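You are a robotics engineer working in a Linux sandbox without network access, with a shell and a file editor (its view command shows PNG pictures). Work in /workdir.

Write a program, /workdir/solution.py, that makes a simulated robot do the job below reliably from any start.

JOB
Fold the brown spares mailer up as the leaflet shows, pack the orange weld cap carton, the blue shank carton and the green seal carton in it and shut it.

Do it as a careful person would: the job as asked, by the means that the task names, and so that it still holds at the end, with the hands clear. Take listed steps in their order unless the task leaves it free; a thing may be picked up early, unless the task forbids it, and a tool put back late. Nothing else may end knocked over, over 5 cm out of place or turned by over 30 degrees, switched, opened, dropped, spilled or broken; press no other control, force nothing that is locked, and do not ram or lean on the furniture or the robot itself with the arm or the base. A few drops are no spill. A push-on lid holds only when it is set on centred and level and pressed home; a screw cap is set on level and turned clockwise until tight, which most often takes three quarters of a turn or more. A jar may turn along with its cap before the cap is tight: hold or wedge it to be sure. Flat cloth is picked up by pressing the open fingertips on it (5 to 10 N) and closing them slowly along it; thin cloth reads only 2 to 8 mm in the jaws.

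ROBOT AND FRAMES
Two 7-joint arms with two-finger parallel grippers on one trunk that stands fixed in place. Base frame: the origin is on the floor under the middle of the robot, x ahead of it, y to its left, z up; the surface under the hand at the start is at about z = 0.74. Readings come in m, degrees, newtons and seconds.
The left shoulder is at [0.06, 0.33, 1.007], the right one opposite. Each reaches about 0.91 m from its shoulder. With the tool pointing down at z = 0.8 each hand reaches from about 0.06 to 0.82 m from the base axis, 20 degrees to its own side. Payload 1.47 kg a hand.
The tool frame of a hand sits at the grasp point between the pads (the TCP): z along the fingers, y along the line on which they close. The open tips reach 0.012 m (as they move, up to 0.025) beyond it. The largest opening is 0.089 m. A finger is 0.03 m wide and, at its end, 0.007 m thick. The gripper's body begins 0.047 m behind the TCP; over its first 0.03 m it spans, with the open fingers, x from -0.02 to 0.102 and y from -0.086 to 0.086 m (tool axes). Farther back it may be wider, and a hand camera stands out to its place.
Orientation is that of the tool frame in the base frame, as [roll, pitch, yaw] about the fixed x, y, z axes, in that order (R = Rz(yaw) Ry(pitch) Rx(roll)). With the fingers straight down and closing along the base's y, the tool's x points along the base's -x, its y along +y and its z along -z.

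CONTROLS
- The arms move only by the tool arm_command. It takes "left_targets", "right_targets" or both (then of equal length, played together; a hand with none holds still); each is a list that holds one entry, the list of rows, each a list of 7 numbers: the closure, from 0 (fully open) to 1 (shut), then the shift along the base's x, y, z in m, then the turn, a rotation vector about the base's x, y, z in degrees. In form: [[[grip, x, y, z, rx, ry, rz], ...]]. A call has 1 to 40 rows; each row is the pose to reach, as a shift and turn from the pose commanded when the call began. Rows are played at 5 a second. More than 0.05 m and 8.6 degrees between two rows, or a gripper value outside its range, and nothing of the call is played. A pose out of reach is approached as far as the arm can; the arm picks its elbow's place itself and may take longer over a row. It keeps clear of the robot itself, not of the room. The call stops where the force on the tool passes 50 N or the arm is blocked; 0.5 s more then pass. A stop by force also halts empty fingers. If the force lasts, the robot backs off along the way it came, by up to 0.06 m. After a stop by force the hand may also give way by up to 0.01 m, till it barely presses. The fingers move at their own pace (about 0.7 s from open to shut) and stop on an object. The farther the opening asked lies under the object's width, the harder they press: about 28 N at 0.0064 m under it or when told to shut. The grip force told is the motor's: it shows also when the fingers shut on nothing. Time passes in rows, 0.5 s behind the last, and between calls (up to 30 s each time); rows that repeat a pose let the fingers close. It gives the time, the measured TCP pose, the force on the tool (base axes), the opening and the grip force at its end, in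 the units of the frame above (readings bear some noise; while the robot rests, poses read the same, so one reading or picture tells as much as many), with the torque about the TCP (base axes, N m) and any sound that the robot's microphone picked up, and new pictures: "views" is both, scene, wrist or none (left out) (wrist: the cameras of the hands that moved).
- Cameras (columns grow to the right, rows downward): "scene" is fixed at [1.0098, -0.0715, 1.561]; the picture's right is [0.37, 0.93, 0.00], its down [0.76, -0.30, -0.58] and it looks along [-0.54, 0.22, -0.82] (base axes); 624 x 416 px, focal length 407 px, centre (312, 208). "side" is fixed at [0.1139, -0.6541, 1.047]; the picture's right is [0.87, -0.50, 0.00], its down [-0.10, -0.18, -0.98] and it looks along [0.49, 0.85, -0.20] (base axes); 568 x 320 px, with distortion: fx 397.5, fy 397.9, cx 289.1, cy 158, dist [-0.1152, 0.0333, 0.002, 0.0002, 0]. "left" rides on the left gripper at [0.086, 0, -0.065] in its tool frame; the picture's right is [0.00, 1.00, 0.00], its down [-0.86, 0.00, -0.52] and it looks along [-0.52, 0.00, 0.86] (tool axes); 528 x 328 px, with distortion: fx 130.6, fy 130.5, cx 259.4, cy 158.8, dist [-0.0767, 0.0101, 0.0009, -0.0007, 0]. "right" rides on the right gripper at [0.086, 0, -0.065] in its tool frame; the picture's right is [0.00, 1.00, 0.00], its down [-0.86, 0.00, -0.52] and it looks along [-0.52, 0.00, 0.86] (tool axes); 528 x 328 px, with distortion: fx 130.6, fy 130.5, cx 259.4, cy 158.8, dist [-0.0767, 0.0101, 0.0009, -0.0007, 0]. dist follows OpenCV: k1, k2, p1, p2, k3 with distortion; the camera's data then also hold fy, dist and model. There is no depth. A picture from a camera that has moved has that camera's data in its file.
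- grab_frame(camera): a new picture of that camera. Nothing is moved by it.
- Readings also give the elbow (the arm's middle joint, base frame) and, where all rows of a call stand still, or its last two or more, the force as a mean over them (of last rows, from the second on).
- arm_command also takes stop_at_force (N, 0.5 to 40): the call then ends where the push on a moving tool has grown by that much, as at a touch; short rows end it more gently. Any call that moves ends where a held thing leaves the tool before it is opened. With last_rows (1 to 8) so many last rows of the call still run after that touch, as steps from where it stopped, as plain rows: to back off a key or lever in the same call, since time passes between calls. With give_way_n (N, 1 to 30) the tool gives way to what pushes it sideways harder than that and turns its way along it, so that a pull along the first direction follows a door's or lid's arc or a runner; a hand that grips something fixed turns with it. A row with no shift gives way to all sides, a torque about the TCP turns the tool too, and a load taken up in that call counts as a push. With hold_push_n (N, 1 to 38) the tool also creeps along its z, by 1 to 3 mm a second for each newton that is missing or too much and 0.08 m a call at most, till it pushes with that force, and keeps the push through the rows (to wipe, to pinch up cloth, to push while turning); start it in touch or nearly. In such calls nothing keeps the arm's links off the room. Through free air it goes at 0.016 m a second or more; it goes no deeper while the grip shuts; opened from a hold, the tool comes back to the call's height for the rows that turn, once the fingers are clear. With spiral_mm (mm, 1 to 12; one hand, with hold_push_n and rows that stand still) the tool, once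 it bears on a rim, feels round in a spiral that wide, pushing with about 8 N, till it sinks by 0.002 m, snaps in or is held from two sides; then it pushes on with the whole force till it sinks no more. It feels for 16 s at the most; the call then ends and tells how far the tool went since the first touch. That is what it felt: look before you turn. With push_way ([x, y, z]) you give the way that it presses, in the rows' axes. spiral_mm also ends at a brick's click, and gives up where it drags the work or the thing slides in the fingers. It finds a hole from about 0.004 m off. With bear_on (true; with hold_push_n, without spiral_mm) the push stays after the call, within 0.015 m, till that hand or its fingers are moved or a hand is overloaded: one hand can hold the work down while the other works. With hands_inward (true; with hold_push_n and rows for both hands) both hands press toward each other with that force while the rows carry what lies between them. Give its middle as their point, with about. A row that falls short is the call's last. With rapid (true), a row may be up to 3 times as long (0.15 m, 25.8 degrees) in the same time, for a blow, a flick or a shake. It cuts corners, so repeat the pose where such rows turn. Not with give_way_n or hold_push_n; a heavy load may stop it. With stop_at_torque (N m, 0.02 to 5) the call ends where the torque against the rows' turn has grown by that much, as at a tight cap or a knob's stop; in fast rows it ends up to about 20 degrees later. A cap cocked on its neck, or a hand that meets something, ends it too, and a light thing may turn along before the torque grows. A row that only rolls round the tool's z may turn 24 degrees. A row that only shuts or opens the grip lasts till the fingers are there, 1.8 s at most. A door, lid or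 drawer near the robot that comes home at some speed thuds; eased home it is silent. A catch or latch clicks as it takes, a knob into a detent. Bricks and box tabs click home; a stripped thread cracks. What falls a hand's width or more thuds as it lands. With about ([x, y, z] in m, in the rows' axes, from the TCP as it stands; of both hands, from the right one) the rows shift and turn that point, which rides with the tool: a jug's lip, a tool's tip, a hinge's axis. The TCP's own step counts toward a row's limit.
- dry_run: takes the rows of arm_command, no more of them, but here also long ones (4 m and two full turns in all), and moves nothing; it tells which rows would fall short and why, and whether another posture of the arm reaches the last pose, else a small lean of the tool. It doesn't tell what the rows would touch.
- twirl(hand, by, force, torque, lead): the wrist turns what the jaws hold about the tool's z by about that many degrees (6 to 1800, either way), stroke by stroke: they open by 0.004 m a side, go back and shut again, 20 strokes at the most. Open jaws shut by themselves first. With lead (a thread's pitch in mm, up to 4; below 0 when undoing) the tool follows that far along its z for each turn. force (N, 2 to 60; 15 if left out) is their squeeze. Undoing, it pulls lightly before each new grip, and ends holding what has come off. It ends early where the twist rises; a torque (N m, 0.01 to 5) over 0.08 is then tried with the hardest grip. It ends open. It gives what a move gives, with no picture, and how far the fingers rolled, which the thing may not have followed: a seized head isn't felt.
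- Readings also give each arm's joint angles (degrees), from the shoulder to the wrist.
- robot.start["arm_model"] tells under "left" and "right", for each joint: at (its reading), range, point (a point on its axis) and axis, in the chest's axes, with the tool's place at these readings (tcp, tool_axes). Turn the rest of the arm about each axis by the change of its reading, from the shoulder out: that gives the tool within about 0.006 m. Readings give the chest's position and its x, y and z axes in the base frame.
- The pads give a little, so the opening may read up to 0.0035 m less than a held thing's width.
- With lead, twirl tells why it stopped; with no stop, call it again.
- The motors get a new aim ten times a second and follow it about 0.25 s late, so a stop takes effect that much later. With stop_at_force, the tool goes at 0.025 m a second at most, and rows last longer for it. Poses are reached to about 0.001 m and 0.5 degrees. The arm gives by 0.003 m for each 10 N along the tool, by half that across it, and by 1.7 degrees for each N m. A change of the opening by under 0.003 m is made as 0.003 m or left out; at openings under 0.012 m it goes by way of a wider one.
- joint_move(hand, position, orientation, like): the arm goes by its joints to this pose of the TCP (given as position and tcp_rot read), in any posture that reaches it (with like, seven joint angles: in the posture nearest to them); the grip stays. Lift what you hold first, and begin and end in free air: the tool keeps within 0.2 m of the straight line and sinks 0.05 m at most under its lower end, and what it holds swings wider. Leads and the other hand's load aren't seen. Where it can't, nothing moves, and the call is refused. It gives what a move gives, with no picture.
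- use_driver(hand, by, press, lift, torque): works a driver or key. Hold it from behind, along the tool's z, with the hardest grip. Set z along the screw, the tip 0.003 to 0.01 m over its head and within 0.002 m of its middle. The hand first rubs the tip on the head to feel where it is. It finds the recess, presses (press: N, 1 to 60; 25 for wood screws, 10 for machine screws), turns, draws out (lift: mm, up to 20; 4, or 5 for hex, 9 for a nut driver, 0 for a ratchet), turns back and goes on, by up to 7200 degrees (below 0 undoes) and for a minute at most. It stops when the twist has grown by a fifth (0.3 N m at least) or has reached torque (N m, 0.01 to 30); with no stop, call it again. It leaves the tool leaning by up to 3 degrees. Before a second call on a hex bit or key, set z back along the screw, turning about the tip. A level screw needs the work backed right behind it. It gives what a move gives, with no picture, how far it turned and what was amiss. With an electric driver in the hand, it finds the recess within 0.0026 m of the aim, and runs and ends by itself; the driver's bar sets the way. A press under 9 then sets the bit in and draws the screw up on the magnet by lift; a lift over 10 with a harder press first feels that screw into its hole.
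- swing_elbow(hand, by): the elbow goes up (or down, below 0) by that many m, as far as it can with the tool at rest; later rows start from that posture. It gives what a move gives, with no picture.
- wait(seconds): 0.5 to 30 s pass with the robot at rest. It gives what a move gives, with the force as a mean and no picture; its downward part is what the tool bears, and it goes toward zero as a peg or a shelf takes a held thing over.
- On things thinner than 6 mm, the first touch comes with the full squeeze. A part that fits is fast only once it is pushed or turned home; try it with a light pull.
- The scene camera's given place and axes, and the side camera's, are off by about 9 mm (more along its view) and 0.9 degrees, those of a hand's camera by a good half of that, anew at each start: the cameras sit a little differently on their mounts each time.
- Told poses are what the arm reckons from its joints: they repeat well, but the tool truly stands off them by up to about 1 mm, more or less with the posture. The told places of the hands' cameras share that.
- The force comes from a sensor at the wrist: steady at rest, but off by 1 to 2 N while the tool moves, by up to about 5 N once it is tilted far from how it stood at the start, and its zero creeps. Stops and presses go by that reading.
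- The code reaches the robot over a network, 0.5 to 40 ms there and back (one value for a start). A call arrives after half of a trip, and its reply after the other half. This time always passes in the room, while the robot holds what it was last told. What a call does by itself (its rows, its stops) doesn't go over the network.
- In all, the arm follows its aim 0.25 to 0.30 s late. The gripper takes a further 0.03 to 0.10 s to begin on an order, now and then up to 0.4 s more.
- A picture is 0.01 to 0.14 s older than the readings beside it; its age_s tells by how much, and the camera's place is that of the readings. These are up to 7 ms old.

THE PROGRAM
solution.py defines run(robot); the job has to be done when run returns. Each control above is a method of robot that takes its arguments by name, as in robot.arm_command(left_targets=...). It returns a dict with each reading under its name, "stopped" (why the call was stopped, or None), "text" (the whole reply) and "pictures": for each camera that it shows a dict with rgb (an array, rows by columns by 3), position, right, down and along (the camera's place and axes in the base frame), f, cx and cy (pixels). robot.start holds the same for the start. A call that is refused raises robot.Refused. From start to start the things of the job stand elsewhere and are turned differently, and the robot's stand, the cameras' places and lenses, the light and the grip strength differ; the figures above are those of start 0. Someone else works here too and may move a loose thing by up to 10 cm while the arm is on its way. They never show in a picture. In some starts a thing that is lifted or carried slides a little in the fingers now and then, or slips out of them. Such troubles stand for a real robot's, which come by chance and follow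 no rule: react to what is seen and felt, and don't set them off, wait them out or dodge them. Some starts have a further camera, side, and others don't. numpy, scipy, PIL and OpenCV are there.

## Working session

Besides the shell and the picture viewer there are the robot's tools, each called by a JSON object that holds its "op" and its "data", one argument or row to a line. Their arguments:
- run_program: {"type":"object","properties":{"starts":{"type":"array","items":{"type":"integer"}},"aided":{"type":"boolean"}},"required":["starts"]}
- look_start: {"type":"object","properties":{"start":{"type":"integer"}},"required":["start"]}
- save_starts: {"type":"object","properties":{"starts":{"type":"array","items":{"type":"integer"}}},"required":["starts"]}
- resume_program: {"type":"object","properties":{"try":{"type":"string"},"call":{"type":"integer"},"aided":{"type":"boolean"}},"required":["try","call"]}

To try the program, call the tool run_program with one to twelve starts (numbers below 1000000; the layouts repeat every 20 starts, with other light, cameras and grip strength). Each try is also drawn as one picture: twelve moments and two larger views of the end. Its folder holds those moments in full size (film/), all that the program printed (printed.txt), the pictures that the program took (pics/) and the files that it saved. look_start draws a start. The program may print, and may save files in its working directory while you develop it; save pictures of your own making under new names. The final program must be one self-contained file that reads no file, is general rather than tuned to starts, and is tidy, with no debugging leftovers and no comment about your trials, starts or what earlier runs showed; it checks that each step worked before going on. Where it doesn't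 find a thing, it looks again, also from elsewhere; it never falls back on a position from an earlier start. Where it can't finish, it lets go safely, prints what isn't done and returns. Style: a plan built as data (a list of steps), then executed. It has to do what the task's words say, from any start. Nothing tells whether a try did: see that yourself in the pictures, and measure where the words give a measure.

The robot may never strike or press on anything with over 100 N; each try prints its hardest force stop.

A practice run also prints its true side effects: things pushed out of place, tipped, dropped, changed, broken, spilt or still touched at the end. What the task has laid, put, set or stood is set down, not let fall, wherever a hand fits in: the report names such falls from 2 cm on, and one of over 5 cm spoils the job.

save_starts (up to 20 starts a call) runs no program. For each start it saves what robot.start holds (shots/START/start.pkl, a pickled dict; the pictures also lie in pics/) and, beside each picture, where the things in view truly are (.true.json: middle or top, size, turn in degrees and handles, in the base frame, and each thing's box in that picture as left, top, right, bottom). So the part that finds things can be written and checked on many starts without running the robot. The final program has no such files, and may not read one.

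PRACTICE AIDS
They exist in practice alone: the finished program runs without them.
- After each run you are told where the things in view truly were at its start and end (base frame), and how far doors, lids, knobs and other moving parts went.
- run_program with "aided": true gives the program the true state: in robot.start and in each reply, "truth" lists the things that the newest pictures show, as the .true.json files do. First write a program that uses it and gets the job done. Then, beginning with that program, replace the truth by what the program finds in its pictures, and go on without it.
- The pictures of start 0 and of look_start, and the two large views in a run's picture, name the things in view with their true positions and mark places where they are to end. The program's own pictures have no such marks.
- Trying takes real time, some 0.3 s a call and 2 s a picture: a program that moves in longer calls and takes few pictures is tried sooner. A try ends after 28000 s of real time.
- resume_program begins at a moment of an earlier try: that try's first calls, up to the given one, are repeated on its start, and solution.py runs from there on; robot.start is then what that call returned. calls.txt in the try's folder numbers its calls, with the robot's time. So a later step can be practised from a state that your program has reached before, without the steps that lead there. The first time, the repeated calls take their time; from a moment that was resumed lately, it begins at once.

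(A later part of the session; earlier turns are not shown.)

```bash
cd /workdir; ls; wc -l src/*.py
```

```text
D
L
geo.py
mont.py
pics
rect.py
runs
shots
solution.py
src
src_049
start0
top.py
v
   49 src/blank.py
   66 src/clear.py
   68 src/dev.py
   58 src/fake.py
  279 src/fold.py
  337 src/job.py
  145 src/lab.py
  169 src/motion.py
  221 src/sight.py
   26 src/vt.py
 1418 total
```

```bash
cd /workdir; cat src/motion.py src/blank.py src/dev.py; cat D L
```

```text
import re

import cv2
import numpy as np
from scipy.spatial.transform import Rotation

HANDS = ('left', 'right')
OPEN = 88.8
SHOULDER = np.array([330, 60])
TO_BASE = np.array([[0., 1, 0], [-1, 0, 0], [0, 0, 1]])


class Trouble(Exception):
    """A step did not work."""


def cos_sin(degrees):
    return np.array([np.cos(np.radians(degrees)), np.sin(np.radians(degrees))])


def turned(points, degrees):
    c, s = cos_sin(degrees)
    return np.asarray(points, float) @ np.array([[c, s], [-s, c]])


def wrap(degrees, period=360):
    return (degrees + period / 2) % period - period / 2


def attitude(cam, lean):
    """Tool axes: fingers down, camera toward azimuth cam, body leaning by the vector lean."""
    tilt = Rotation.from_rotvec([-lean[1], lean[0], 0], degrees=True)
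    return (tilt * Rotation.from_euler('z', cam, degrees=True)).as_matrix() * [1, -1, -1]


def tip_reach(width):
    """How far the finger tips stand beyond the TCP at this opening."""
    return np.sqrt(55 ** 2 - (width / 2 - 9) ** 2) - 29.9


def pose(x, y, z, cam, lean=(0, 0), width=0):
    """A hand's pose: the point midway between its tips, its attitude and its opening."""
    return np.array([x, y, z, cam, *lean, width], float)


def standing(x, y, z, cam, lean=(0, 0), width=0):
    """The pose whose lowest tip corner is at height z."""
    up = np.abs(attitude(cam, lean)[2])
    return pose(x, y, z + 15 * up[0] + (width / 2 + 7) * up[1], cam, lean, width)


def shifted(p, x=0, y=0, z=0, width=None):
    q = p + [x, y, z, 0, 0, 0, 0]
    q[6] = p[6] if width is None else width
    return q


def mirrored(p, side):
    """A pose written for the right side of the box, on the side +1 (right) or -1 (left)."""
    return p if side > 0 else p * [-1, 1, 1, -1, -1, 1, 1] + [0, 0, 0, 180, 0, 0, 0]


def placed(p, frame):
    """A pose given in a frame (x, y, yaw), in the table's frame."""
    return np.array([*(turned(p[:2], frame[2]) + frame[:2]), p[2], p[3] + frame[2],
                     *turned(p[4:6], frame[2]), p[6]])


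def inverse(frame):
    return np.array([*-turned(frame[:2], -frame[2]), -frame[2]])


def bearing_and_roll(hand, p):
    """The angles of the arm's first and last joint with the elbow up and the hand upright at p."""
    side = 1 if hand == 'right' else -1
    bearing = np.degrees(np.arctan2(SHOULDER[0] - side * p[0], p[1] - SHOULDER[1]))
    return bearing, bearing + (90 - p[3]) * side


class Arms:
    """Moves the hands through poses in the table's frame: mm, x to the right, y ahead, z from the top."""

    def __init__(self, robot):
        self.robot = robot
        self.reply = robot.start
        self.top = 740.
        self.aim = {h: self.measured(h, 270 if h == 'right' else -90) for h in HANDS}

    def tcp(self, p):
        axes = TO_BASE @ attitude(p[3], p[4:6])
        return (TO_BASE @ p[:3] + [0, 0, self.top] - axes[:, 2] * tip_reach(p[6])) / 1000, axes

    def width(self, hand):
        return self.reply[hand + '_grip_width'] * 1000

    def force(self, hand):
        return TO_BASE.T @ self.reply.get(hand + '_mean force', self.reply[hand + '_ft_force'])

    def measured(self, hand, cam=None, width=None):
        cam = self.aim[hand][3] if cam is None else cam
        width = self.width(hand) if width is None else width
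        axes = TO_BASE.T @ Rotation.from_euler('xyz', self.reply[hand + '_tcp_rot'], degrees=True).as_matrix()
        tip = TO_BASE.T @ self.reply[hand + '_position'] * 1000 + axes[:, 2] * tip_reach(width)
        out = np.hypot(*axes[:2, 2])
        lean = -axes[:2, 2] * np.degrees(np.arctan2(out, -axes[2, 2])) / max(out, 1e-9)
        flat = attitude(0, lean).T @ axes[:, 0]
        return pose(*tip - [0, 0, self.top], cam + wrap(np.degrees(np.arctan2(-flat[1], flat[0])) - cam), lean, width)

    def take_stock(self):
        """In free air: where a hand is not at the pose that it was sent to, goes on from where it is."""
        for hand in HANDS:
            seen = self.measured(hand, width=self.aim[hand][6])
            if np.abs(seen - self.aim[hand]).max() > 2.5:
                self.aim[hand] = seen

    def rows(self, paths, speed, hold):
        count = max(map(len, paths.values()))
        paths = {h: np.array([self.aim[h], *p, *[p[-1]] * (count - len(p))]) for h, p in paths.items()}
        rows = {h: [] for h in paths}
        for i in range(count):
            steps = [p[i + 1] - p[i] for p in paths.values()]
            n = max(max(np.linalg.norm(d[:3]) * 5 / speed, (abs(d[3]) + np.hypot(*d[4:6])) / 8) for d in steps)
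            for h, p in paths.items():
                rows[h] += list(np.linspace(p[i], p[i + 1], max(1, int(np.ceil(n))) + 1)[1:])
        return {h: r + r[-1:] * hold for h, r in rows.items()}

    def command(self, hand, rows):
        start, start_axes = self.tcp(self.aim[hand])
        out = []
        for p in rows:
            point, axes = self.tcp(p)
            turn = Rotation.from_matrix(axes @ start_axes.T).as_rotvec(degrees=True)
            out.append([float(np.clip(1 - p[6] / OPEN, 0, 1)), *(point - start).tolist(), *turn.tolist()])
        return [out]

    def move(self, paths, speed=200, hold=0, feel=None):
        """Plays the hands' paths together. With feel (N), ends at a touch and tells whether there was one."""
        rows = self.rows(paths, speed, hold)
        resting = {h: self.aim[h] for h in HANDS if h not in rows}
        options = {} if feel is None else {'stop_at_force': feel}
        while True:
            batch = {h: r[:40] for h, r in rows.items()}
            done = len(next(iter(batch.values())))
            self.reply = self.robot.arm_command(
                **{h + '_targets': self.command(h, r) for h, r in batch.items()}, **options)
            stopped = self.reply['stopped']
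            if stopped or 'short by' in self.reply['text']:
                self.aim = {h: self.measured(h, batch[h][done // 2][3] if h in batch else None,
                                             self.aim[h][6] if feel or h not in batch else None) for h in HANDS}
                if stopped and feel:
                    return True
                if not stopped or 'held thing' not in stopped:
                    raise Trouble(f'a hand did not get where it was sent ({stopped})')
                done = max(1, int(re.search(r'row (\d+)', stopped).group(1)) - 1)
                rows.update({h: [p] * len(next(iter(rows.values()))) for h, p in resting.items()})
            else:
                self.aim.update({h: r[-1] for h, r in batch.items()})
            rows = {h: r[done:] for h, r in rows.items()}
            if not next(iter(rows.values())):
                return False

    def swing(self, hand, p):
        """Goes by the joints to a pose in free air, with the elbow up and the wrist untwisted."""
        bearing, roll = bearing_and_roll(hand, p)
        point, axes = self.tcp(shifted(p, width=self.aim[hand][6]))
        self.reply = self.robot.joint_move(
            hand=hand, position=point.tolist(), like=[float(bearing), 0, 0, 115, 0, 70, float(wrap(roll))],
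            orientation=Rotation.from_matrix(axes).as_euler('xyz', degrees=True).tolist())
        self.aim[hand] = shifted(p, width=self.aim[hand][6])
from motion import *

CARD = 2.5
HINGE_Z = 1.4
BASE_X, BASE_Y = 93.3, 54.1
WALL = 50.5
EAR_X = 90.
LID_Y, TUCK_Y = 105.1, 209.7
WING_X = 82.


def make_panels():
    """The flat blank in its own frame (mm; y toward the lid): for each panel its parent, crease and outline."""
    def strip(half, y0, y1):
        return [(-half, y0), (half, y0), (half, y1), (-half, y1)]

    panels = {
        'base': (None, (0, 0), (1, 0), strip(BASE_X, -BASE_Y, BASE_Y)),
        'front': ('base', (0, -BASE_Y), (0, -1), strip(EAR_X, -BASE_Y - WALL, -BASE_Y)),
        'back': ('base', (0, BASE_Y), (0, 1), strip(EAR_X, BASE_Y, LID_Y)),
        'lid': ('back', (0, LID_Y), (0, 1), strip(WING_X, LID_Y, TUCK_Y)),
        'tuck': ('lid', (0, TUCK_Y), (0, 1), [(-79, TUCK_Y), (79, TUCK_Y), (79, 234), (73, 248), (59, 254),
                                              (-59, 254), (-73, 248), (-79, 234)]),
    }
    ear = np.array([(90, 56.5), (140.5, 56.5), (140.5, 85), (115, 101.5), (90, 103)])
    for side in (1, -1):
        for name, parent, outline in (
                ('front ear', 'front', ear * [1, -1]), ('back ear', 'back', ear),
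                ('wing', 'lid', [(WING_X, 108), (96, 113), (108, 127), (124, 152), (124, 188), (WING_X, 202)]),
                ('outer', 'base', [(BASE_X, -54), (144.4, -54), (144.4, 54), (BASE_X, 54)]),
                ('top', ('outer', side), [(144.4, -51), (151.2, -51), (151.2, 51), (144.4, 51)]),
                ('inner', ('top', side), [(151.2, -51), (200, -48), (200, 48), (151.2, 51)])):
            outline = np.multiply(outline, [side, 1])
            panels[name, side] = parent, outline[0], (side, 0), outline
    return panels


PANELS = make_panels()


def panel_places(angles):
    """Each panel's turn and shift from its flat place, for the given angles of the creases."""
    places = {None: (np.eye(3), np.zeros(3))}
    for name, (parent, crease, out, _) in PANELS.items():
        axes, shift = places[parent]
        fold = cv2.Rodrigues(np.radians(angles.get(name, 0.)) * np.array([out[1], -out[0], 0.]))[0]
        pivot = np.array([*crease, HINGE_Z])
        places[name] = axes @ fold, shift + axes @ (pivot - fold @ pivot)
    return places
import sys,os,glob,pickle,builtins,traceback
import numpy as np
from motion import *
import job,fold
np.set_printoptions(precision=1,suppress=True,linewidth=200)
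_f=open('log.txt','a')
def print(*a): builtins.print(*a,file=_f,flush=True)
job.print=print
NM={'blue':'blue shank carton','green':'green seal carton','orange':'orange weld cap carton'}
def key(n):
    w=n.split(); sd={'left':-1,'right':1}.get(w[0])
    if not sd: return w[0]
    return {'wall top':'top','inner wall':'inner','outer wall':'outer','lid wing':'wing'}.get(' '.join(w[1:]),' '.join(w[1:])),sd
def ab(k): return k if isinstance(k,str) else 'lr'[k[1]>0]+''.join(x[0] for x in k[0].split())
def tb(m): return np.array([-m['centre'][1]*1000,m['centre'][0]*1000,wrap(m['yaw']+90)])
class Rb:
    def __init__(s,rb,n): s.rb=rb; s.n=n; s.start=rb.start; s.Refused=rb.Refused; s.truth={}; s.take(rb.start)
    def take(s,r):
        for t in r.get('truth') or []: s.truth[t['name'].replace('brown spares mailer ','')]=t
    def __getattr__(s,k):
        def f(**kw):
            s.n+=1; r=getattr(s.rb,k)(**kw)
            if k=='grab_frame': s.take(r)
            if r.get('heard'): print('  heard',s.n,r['heard'])
            for l in r['text'].split('\n'):
                if 'short' in l: print('  !',s.n,l[:200])
            if r.get('stopped') and not ('held thing' in r['stopped'] and 'pack' not in s.what and 'bring' not in s.what) and not 'stop_at_force' in kw: print('  stop',s.n,r['stopped'][:90])
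            return r
        return f
class Dev(job.Job):
    loud=()
    def views(s,hands=HANDS):
        s.robot.truth={}; return super().views(hands)
    def tang(s): return {key(n):t['now'] for n,t in s.robot.truth.items() if 'now' in t}
    def looked(s,views,q):
        m=s.robot.truth.get('brown spares mailer'); T=s.tang(); S=s.sight; A=S.angles
        ks=[k for k in job.PANELS if k!='base' and (abs(T.get(k,0))>2 or abs(A.get(k,0))>2) and not (k[0] in('outer','top','inner','front ear','back ear') and s.k>10)]
        o=' '.join(f"{ab(k)}={A.get(k,0):.0f}"+(f"/{T[k]:.0f}" if k in T else '') for k in ks)
        print(f'[{s.robot.n}] look q={q:.2f}',S.box,f"err{np.r_[(S.box-tb(m))[:2],wrap(S.box[2]-tb(m)[2])]}" if m else '',o, *[f'{h[0]}q3={s.arms.reply[h+"_joint angles"][2]:.0f}' for h in HANDS if abs(s.arms.reply[h+"_joint angles"][2])>45])
        pickle.dump((views,s.sight,s.robot.truth),open(f'look{s.robot.n}.pkl','wb')) if s.keep else None
    def spotted(s,name):
        t=s.robot.truth.get(NM[name]); f,size=s.cartons[name]
        print(f'[{s.robot.n}] spot',name,f,size if tuple(size)!=job.CARTONS[name] else '',f"err{np.r_[(f-tb(t))[:2],wrap(f[2]-tb(t)[2],180)]}" if t else '')
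    def note(s,lab,cams=None):
        if not (s.loud is True or lab in s.loud or s.step in s.loud): return
        A=s.arms; o=''
        if s.aided:
            s.views(cams or (('right',) if s.side>0 else ('left',))); m=s.robot.truth.get('brown spares mailer')
            if m: o=f"d{tb(m)-s.sight.box} t{m['tilt']} "
            o+=' '.join(f'{ab(k)}={v:.0f}' for k,v in s.tang().items() if abs(v)>1.5 and not (k[0] in('outer','top','inner') and s.k>10))
        print(f'[{s.robot.n}]',lab,o,'|',*[f"{h[0]} e{A.measured(h,width=A.aim[h][6])[:3]-A.aim[h][:3]} F{A.force(h)} w{A.width(h):.1f}/{A.reply[h+'_grip_force']:.0f}" for h in HANDS])
def main(robot,resume=None,stop=99,only=None,**kw):
    rb=Rb(robot,0); j=Dev(rb); k0=0; hist={}; j.keep=False
    if resume:
        hist=pickle.load(open(glob.glob(f'/workdir/runs/{resume[0]:03d}_*/hist.pkl')[0],'rb')); k0=resume[1]
        rb.n,a,d=hist[k0]; j.__dict__.update(d); j.arms.__dict__.update(a)
    j.__dict__.update(kw); j.aided=bool(rb.truth) or bool(resume)
    for k in list(only or range(k0,len(job.PLAN)))+[99]:
        hist[k]=pickle.loads(pickle.dumps((rb.n,{a:b for a,b in j.arms.__dict__.items() if a in('aim','top')},{a:b for a,b in j.__dict__.items() if a not in('robot','arms','loud','keep')})))
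        pickle.dump(hist,open('hist.pkl','wb'))
        if k>=stop or k==99: print(f'== stop {k} @{rb.n}'); break
        st=job.PLAN[k]; rb.what=st.what; print(f'== {k} {st.action.__name__} {st.args or ""} @{rb.n}')
        j.k=k; j.step=st.action.__name__; j.side=st.args[0] if st.args and st.args[0] in (1,-1) else 1
        try: ok=j.carry_out(st)
        except Exception: print(traceback.format_exc(-3)[-700:]); return
        if k==0: print(' top',round(j.arms.top,1))
        if k==1: print(' edge',round(j.edge,1),round(j.right_end),*j.sight.mounts.values()); j.looked([],0); [j.spotted(n) for n in j.cartons]
        if not ok: print('FAILED',st.what); return
#!/bin/bash
# D "args of dev.main"
printf "import sys; sys.path.insert(0,'/workdir/src')\nimport dev\ndef run(robot): dev.main(robot,$1)\n" > /workdir/solution.py
#!/bin/bash
# L [count] [grep -v pattern]
for d in $(ls -d /workdir/runs/* | tail -${1:-1}); do echo "#### $(basename $d)"; sed 's/  */ /g; s/\[ /[/g; s/ \]/]/g' $d/log.txt | grep -Ev "${2:-XXXX}"; done
```

```bash
cd /workdir; cat src/fold.py
```

```text
from sight import *

DWELL = 30


def pushing(angle, length, lean, depth, near=7, far=-7):
    """Where the tips stand (outward, up; from the hinge) when a finger holds a panel at angle by its free edge.

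    The hand leans outward by lean. The finger's two faces are near and far ahead of the hand's middle,
    and it reaches depth past the edge."""
    along, normal = cos_sin(angle), cos_sin(angle - 90)
    shank, ahead = cos_sin(90 - lean), cos_sin(180 - lean)
    tip = length * along + CARD / 2 * normal - depth * (shank if angle < 90 - lean else along)
    return tip + normal * max(0, (near - far) * normal @ ahead) - near * ahead + [0, HINGE_Z]


def girth(cam, lean, direction):
    """How far the shut finger tips stand out from their middle in a direction."""
    return np.abs(direction @ attitude(cam, lean)[:2, :2]) @ [15, 7]


class Folder:
    """The hands' work on the card, written in the mailer's own frame."""

    def __init__(self, robot):
        self.robot, self.arms, self.sight = robot, Arms(robot), Sight()

    def go(self, speed=200, hold=0, feel=None, side=1, **paths):
        """Moves hands in the box's frame. For side -1, paths and hands are mirrored."""
        paths = {h if side > 0 else HANDS[h == 'left']:
                 [placed(mirrored(p, side), self.sight.box) for p in np.atleast_2d(path)] for h, path in paths.items()}
        return self.arms.move(paths, speed, hold, feel)

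    def aim(self, hand, side=1):
        return mirrored(placed(self.arms.aim[hand if side > 0 else HANDS[hand == 'left']], inverse(self.sight.box)), side)

    def rise(self, hand, z, side=1):
        p = self.aim(hand, side)
        return shifted(p, z=max(0, z - p[2]))

    def stand_by(self, left, right, side=1):
        """Brings the hands to either side of the box, with their cameras toward these azimuths."""
        for hand in HANDS:
            if abs(self.arms.reply[hand + '_joint angles'][2]) > 60:
                p = self.arms.aim[hand]
                high = pose(-270 if hand == 'left' else 270, self.sight.box[1], 260, p[3], width=p[6])
                self.arms.move({hand: [shifted(p, z=max(0, 110 - p[2])), shifted(high, z=-130), high]})
                self.arms.swing(hand, high)
        self.go(side=side, **{h: [self.rise(h, 110, side), pose(x, 0, 110, self.aim(h, side)[3], width=self.aim(h, side)[6]),
                                  pose(x, 0, 110, cam)] for h, x, cam in (('left', -250, left), ('right', 250, right))})
        self.arms.take_stock()

    def hold_down(self, p, side=1):
        """Presses the left hand (mirrored: the right) on the card with its tips."""
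        self.go(left=shifted(p, z=25), side=side)
        inward = placed(mirrored(pose(-330, 60, 0, 0), side), inverse(self.sight.box))[:2] * [side, 1] - p[:2]
        self.go(left=[shifted(p, z=4), p, shifted(p, *3.5 * inward / np.hypot(*inward), -11)], speed=40, hold=1, side=side)

    def hold_chain(self, side):
        self.hold_down(standing(-172, 0, CARD, 180, (-20, 0), 80), side)

    def front_path(self, angles, hinge, length, x, lean, width):
        return [pose(x, hinge - out, up, 180, (0, -lean), width)
                for out, up in (pushing(a, length, lean, np.interp(a, [30, 90], [16, 11]), -width / 2, -width / 2 - 7) for a in angles)]

    def hook_under(self, holder, hook):
        """The left hand holds the card down, the right gets a finger under the edge that overhangs the table."""
        self.stand_by(90, 180)
        self.go(left=shifted(holder, z=70), right=[pose(150, -60, 90, 180), shifted(hook, y=-20, z=50)])
        self.hold_down(holder)
        self.go(right=[shifted(hook, y=-18, z=-2), shifted(hook, z=-1)], speed=60)

    def crease_back(self):
        """Holds the back wall down and tips the base up by its overhanging front edge."""
        def tipped(*angles):
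            return self.front_path(angles, BASE_Y, 2 * BASE_Y + WALL, 55, 35, 30)

        hook = tipped(0)[0]
        holder = standing(-30, 73, CARD, 90, (0, 28), OPEN)
        self.hook_under(holder, hook)
        self.go(right=tipped(*range(0, 89, 4)), speed=100)
        self.note('tipped')
        self.go(right=tipped(*range(84, 35, -6)))
        self.go(left=[shifted(holder, z=30), pose(-30, 85, 120, 90, (0, 5), OPEN)])
        self.note('holder off')
        self.go(right=tipped(*range(32, -1, -4)) + [shifted(hook, y=-18, z=-2), shifted(hook, y=-24, z=50)], speed=100)

    def stand_front(self):
        """Holds the base down, lifts the front wall by its edge and folds it over, so that it springs back upright."""
        def raised(*angles):
            return self.front_path(angles, -BASE_Y, WALL, 55, 35, 30)

        def pushed(angle, reach, depth=0):
            out, up = pushing(angle, reach, 25, depth)
            return pose(55, -BASE_Y - out, up, 180, (0, -25))

        self.hook_under(standing(-36, 17, CARD, 90, (0, -4), OPEN), raised(0)[0])
        self.go(right=raised(*range(0, 106, 5)), speed=50)
        self.note('raised')
        back = raised(85, 70, 55, 45)
        self.go(right=back + [shifted(back[-1], y=-25, z=25)])
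        over = [pushed(a, WALL, 12) for a in (40, 50, 60, 75, 90, 105, 120)] + [pushed(140, 38), pushed(160, 35)]
        self.go(right=[shifted(over[0], y=-25, z=15), shifted(over[0], y=-12)], hold=2)
        self.go(right=over + [pushed(166, 35)], speed=60, hold=DWELL)
        self.note('pressed')
        self.go(right=over[:2:-1] + [shifted(over[3], y=-15, z=30), pose(130, -90, 130, 180)], speed=120)
        self.go(left=self.rise('left', 130))

    def stand_back(self):
        """Holds a side panel down and folds the lid and back wall over, so that they spring back upright."""
        def pushed(angle, reach):
            out, up = reach * cos_sin(angle) + CARD / 2 * cos_sin(angle - 90)
            far = np.interp(reach, [60, 176], [0, 1])
            return pose(80 * far - 40, BASE_Y + out + 7, HINGE_Z + up - (24 if angle <= 90 else 0), 0,
                        (15 * far, 10 - 10 * far))

        self.stand_by(180, 0)
        self.hold_chain(1)
        up = [pushed(a, 200) for a in range(30, 91, 10)]
        over = [pushed(a, 176) for a in (100, 110, 122)] + [pushed(126, 110), pushed(124, 46), pushed(145, 42)]
        self.go(right=[shifted(up[0], x=120, y=12, z=60), shifted(up[0], y=12, z=60), shifted(up[0], y=12)])
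        self.go(right=up + over, speed=150)
        self.go(right=pushed(168, 38), speed=40, hold=DWELL)
        self.note('pressed')
        self.go(right=over[::-1] + up[:-4:-1] + [shifted(up[-3], y=10, z=45), shifted(up[-3], x=170, y=10, z=45)])
        self.go(left=self.rise('left', 70), right=pose(210, 0, 70, 0))

    def square_up(self):
        """Pushes the box away from the edge by its side panels, which also sets it straight."""
        def both(x, y, z):
            return dict(left=standing(-x, y, z, 180, (12, 0)), right=standing(x, y, z, 0, (-12, 0)))

        self.stand_by(180, 0)
        self.go(**both(180, -74, 40))
        self.go(**both(180, -74, 0), speed=80)
        self.sight.box = np.array([self.sight.box[0], max(self.sight.box[1] + 14, 400), 0])
        self.go(**both(180, -57.5, 0), speed=60)
        self.go(**both(184, -64, 70))

    def fold_ears(self, side):
        """Holds the far side panel down and folds the two ears over, keeping clear of the lid's wing."""
        def pushed(end, angle, cam, lean):
            along, normal = cos_sin(angle) * [1, -end], cos_sin(angle - 90) * [1, -end]
            spot = np.interp(angle, [0, 90], [41, 34]) * along + (girth(cam, lean, normal) + CARD / 2) * normal
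            return pose(*spot + [EAR_X, end * (BASE_Y + 3)], 24, cam, lean)

        angles = range(0, 145, 12)
        back = [pushed(1, a, 8, (34, np.interp(a, [0, 110], [0, -28]))) for a in angles]
        front = [pushed(-1, a, 25, (4, -4)) for a in angles]
        self.stand_by(180, 8, side)
        self.hold_chain(side)
        for path, y in ((back, 18), (front, -22)):
            self.go(right=[shifted(path[0], x=70, y=y, z=55), shifted(path[0], x=60, y=y, z=10)], side=side)
            self.go(right=[shifted(path[0], y=y)] + path, speed=70, hold=DWELL, side=side)
            self.note('pressed')
            self.go(right=path[:3:-1] + [shifted(path[4], x=50, z=20), shifted(path[4], x=70, z=60)], speed=120, side=side)
        self.go(left=self.rise('left', 90, side), side=side)

    def roll_side(self, side):
        """Grips the far side, lifts the box to get a finger under the side panel, and rolls that over the ears."""
        def pushed(hinge, length, angle, lean, cam):
            half = girth(cam, (0, 0), [1, 0])
            out, up = np.add(hinge, pushing(angle, length, lean, 14, half, -half))
            return pose(out, -8, up, cam, (lean, 0))

        def astride(x, z, width):
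            return pose(x, -8, z, 270, (0, -5), width)

        grip = pose(-EAR_X, 0, 18, -90, (0, -8))
        start = pushed((BASE_X, 0), 106.7, 18, 38, 200)
        self.stand_by(-90, 200, side)
        self.go(left=shifted(grip, z=60, width=34), right=shifted(start, x=35, z=70), side=side)
        self.go(left=shifted(grip, width=34), right=shifted(start, x=35), speed=50, side=side)
        self.go(left=grip, hold=3, side=side)
        self.note('pinched')
        self.go(left=shifted(grip, z=-10), speed=20, hold=2, side=side)
        self.note('pressed')
        self.go(left=shifted(grip, z=10) + [0, 0, 0, 0, -6, 0, 0], speed=50, side=side)
        self.go(right=start, speed=80, side=side)
        self.note('under')
        self.go(left=shifted(grip, z=-7), speed=50, side=side)
        self.go(right=[pushed((BASE_X, 0), 106.7, a, np.interp(a, [40, 85], [38, 5]), np.interp(a, [55, 95], [200, 270]))
                       for a in range(20, 96, 5)], speed=90, side=side)
        self.note('upright')
        self.go(right=shifted(self.aim('right', side), x=20, width=40), speed=25, hold=1, side=side)
        self.go(right=[shifted(pushed((BASE_X - 3, 53), 50, a, 0, 270), x=20, width=40) for a in range(105, 166, 15)],
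                speed=70, side=side)
        self.note('over')
        self.go(right=[astride(78, 45, 36), astride(78, 22, 36)], speed=40, hold=10, side=side)
        self.note('down')
        self.go(right=[astride(83, 18, 26), astride(86, 19, 18)], speed=10, hold=2, side=side)
        self.note('near')
        self.go(right=[astride(90, 21, 10), astride(90, 21, 0)], speed=10, hold=3, side=side)
        self.note('shut')
        self.go(right=astride(90, 20, 36), hold=3, side=side)
        self.note('open')
        self.go(right=[astride(90, 66, 36), astride(89, 66, 0)], speed=80, hold=2, side=side)
        self.go(right=astride(89, 36, 0), speed=20, hold=3, side=side)
        self.note('top')
        self.go(right=astride(89, 70, 0), left=shifted(grip, z=-5), side=side)
        self.go(left=shifted(grip, z=-5, width=34), hold=2, side=side)
        self.go(left=self.rise('left', 80, side), side=side)

    def fold_tuck(self, most=150):
        """Grips the lid by its left wing and folds the tuck flap over."""
        def pushed(angle):
            lean = np.interp(angle, [60, 150], [0, -28])
            out, up = pushing(90 + angle, 44, lean, 12)
            return pose(15, BASE_Y + out, TUCK_Y - BASE_Y + up, 180, (0, lean))

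        grip = pose(-72, BASE_Y, 97, 180, (-50, 0))
        outside = shifted(grip, x=-70, z=58, width=44)
        path = [pushed(a) for a in np.linspace(0, most, 12)]
        self.stand_by(180, 180)
        self.go(left=outside, right=[pose(250, 0, 240, 180), shifted(path[0], y=25, z=50)])
        self.go(left=shifted(grip, width=44), right=shifted(path[0], y=25), speed=60)
        self.go(left=grip, hold=3)
        self.note('pinched')
        self.go(right=path, speed=60, hold=DWELL)
        self.note('pressed')
        self.go(right=path[:5:-1] + [shifted(path[6], y=-10, z=60)], speed=100)
        self.go(left=shifted(grip, width=44), hold=2)
        self.go(left=outside, right=pose(250, 0, 220, 180), speed=120)

    def fold_wing(self, side, most=157):
        """Grips the front wall and folds a wing over, low down and under the tuck flap."""
        def pushed(angle):
            along, normal = cos_sin(-angle), cos_sin(90 - angle)
            cam, lean = -15, (np.interp(angle, [0, 100], [28, 45]), np.interp(angle, [20, 130], [12, -20]))
            spot = 28 * along + (girth(cam, lean, normal) + CARD / 2) * normal
            return pose(*spot + [WING_X, BASE_Y], 87, cam, lean)

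        grip = pose(-50, -BASE_Y, 30, 180, (-18, -8))
        path = [pushed(a) for a in np.linspace(0, most, 12)]
        self.stand_by(180, -15, side)
        self.go(left=shifted(grip, x=-10, y=-5, z=40, width=26), right=[shifted(path[0], x=90, y=20), shifted(path[0], x=45, y=20)], side=side)
        self.go(left=shifted(grip, width=26), right=shifted(path[0], y=20), speed=50, side=side)
        self.go(left=grip, hold=3, side=side)
        self.go(right=path[:5], speed=60, side=side)
        self.note('half')
        self.go(right=path[5:], speed=60, hold=DWELL, side=side)
        self.note('pressed')
        self.go(right=path[:4:-1] + [shifted(path[5], x=70)], speed=100, side=side)
        self.go(left=shifted(grip, width=26), hold=2, side=side)
        self.go(left=shifted(grip, x=-10, y=-5, z=40, width=26), side=side)

    def shut(self):
        """One hand presses the box down. Of the other, one finger lowers the lid and one steers the tuck flap in."""
        def outside(lid, reach, tuck=0, beyond=0):
            return ([BASE_Y, LID_Y - BASE_Y + HINGE_Z] + reach * cos_sin(90 + lid)
                    + beyond * cos_sin(90 + lid + tuck) + CARD / 2 * cos_sin(lid + tuck))

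        def lowering(lid, lean, width, reach=63):
            return pose(15, *outside(lid, reach) - width / 2 * cos_sin(lean), 180, (0, -lean), width)

        def steering(lid, tuck):
            span = outside(lid, 63) - outside(lid, TUCK_Y - LID_Y, tuck, 27)
            return lowering(lid, np.degrees(np.arctan2(span[1], span[0])), np.hypot(*span))

        holder = pose(100.5, 0, 50, 0, (30, 0), 72)
        swing = [lowering(a, np.interp(a, [0, 60], [-18, -4]), 84, np.interp(a, [0, 60], [82, 63])) for a in range(0, 61, 6)]
        self.stand_by(180, 0)
        self.go(left=[pose(-250, 0, 200, 180), shifted(swing[0], y=14, z=70)], right=[shifted(holder, x=50, z=40), shifted(holder, x=4, z=15)])
        self.go(left=shifted(swing[0], y=14), right=shifted(holder, z=3), speed=60)
        self.go(right=shifted(holder, x=-2, z=-9), speed=20, hold=1)
        self.note('held', ('left', 'right'))
        self.go(left=swing, speed=60)
        self.note('lid', ('left',))
        self.go(left=[steering(60, a) for a in range(60, 113, 4)], speed=20, hold=3)
        self.note('vee', ('left',))
        self.go(left=[steering(a, 112) for a in (64, 68, 71)], speed=20, hold=1)
        self.note('in', ('left',))
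        lean, width = -self.aim('left')[5], self.aim('left')[6]
        self.go(left=[lowering(71 + i * .7, lean - i, width + 3.5 * i) for i in range(1, 12)], speed=20)
        self.note('free', ('left',))
        self.go(left=[lowering(a, 3, width + 38.5) for a in (82, 86, 90, 93)], speed=20, hold=5)
        self.note('down', ('left',))
        self.go(left=self.rise('left', 120), speed=60)
        self.go(right=[shifted(holder, z=5), shifted(holder, x=50, z=60)], speed=60)
```

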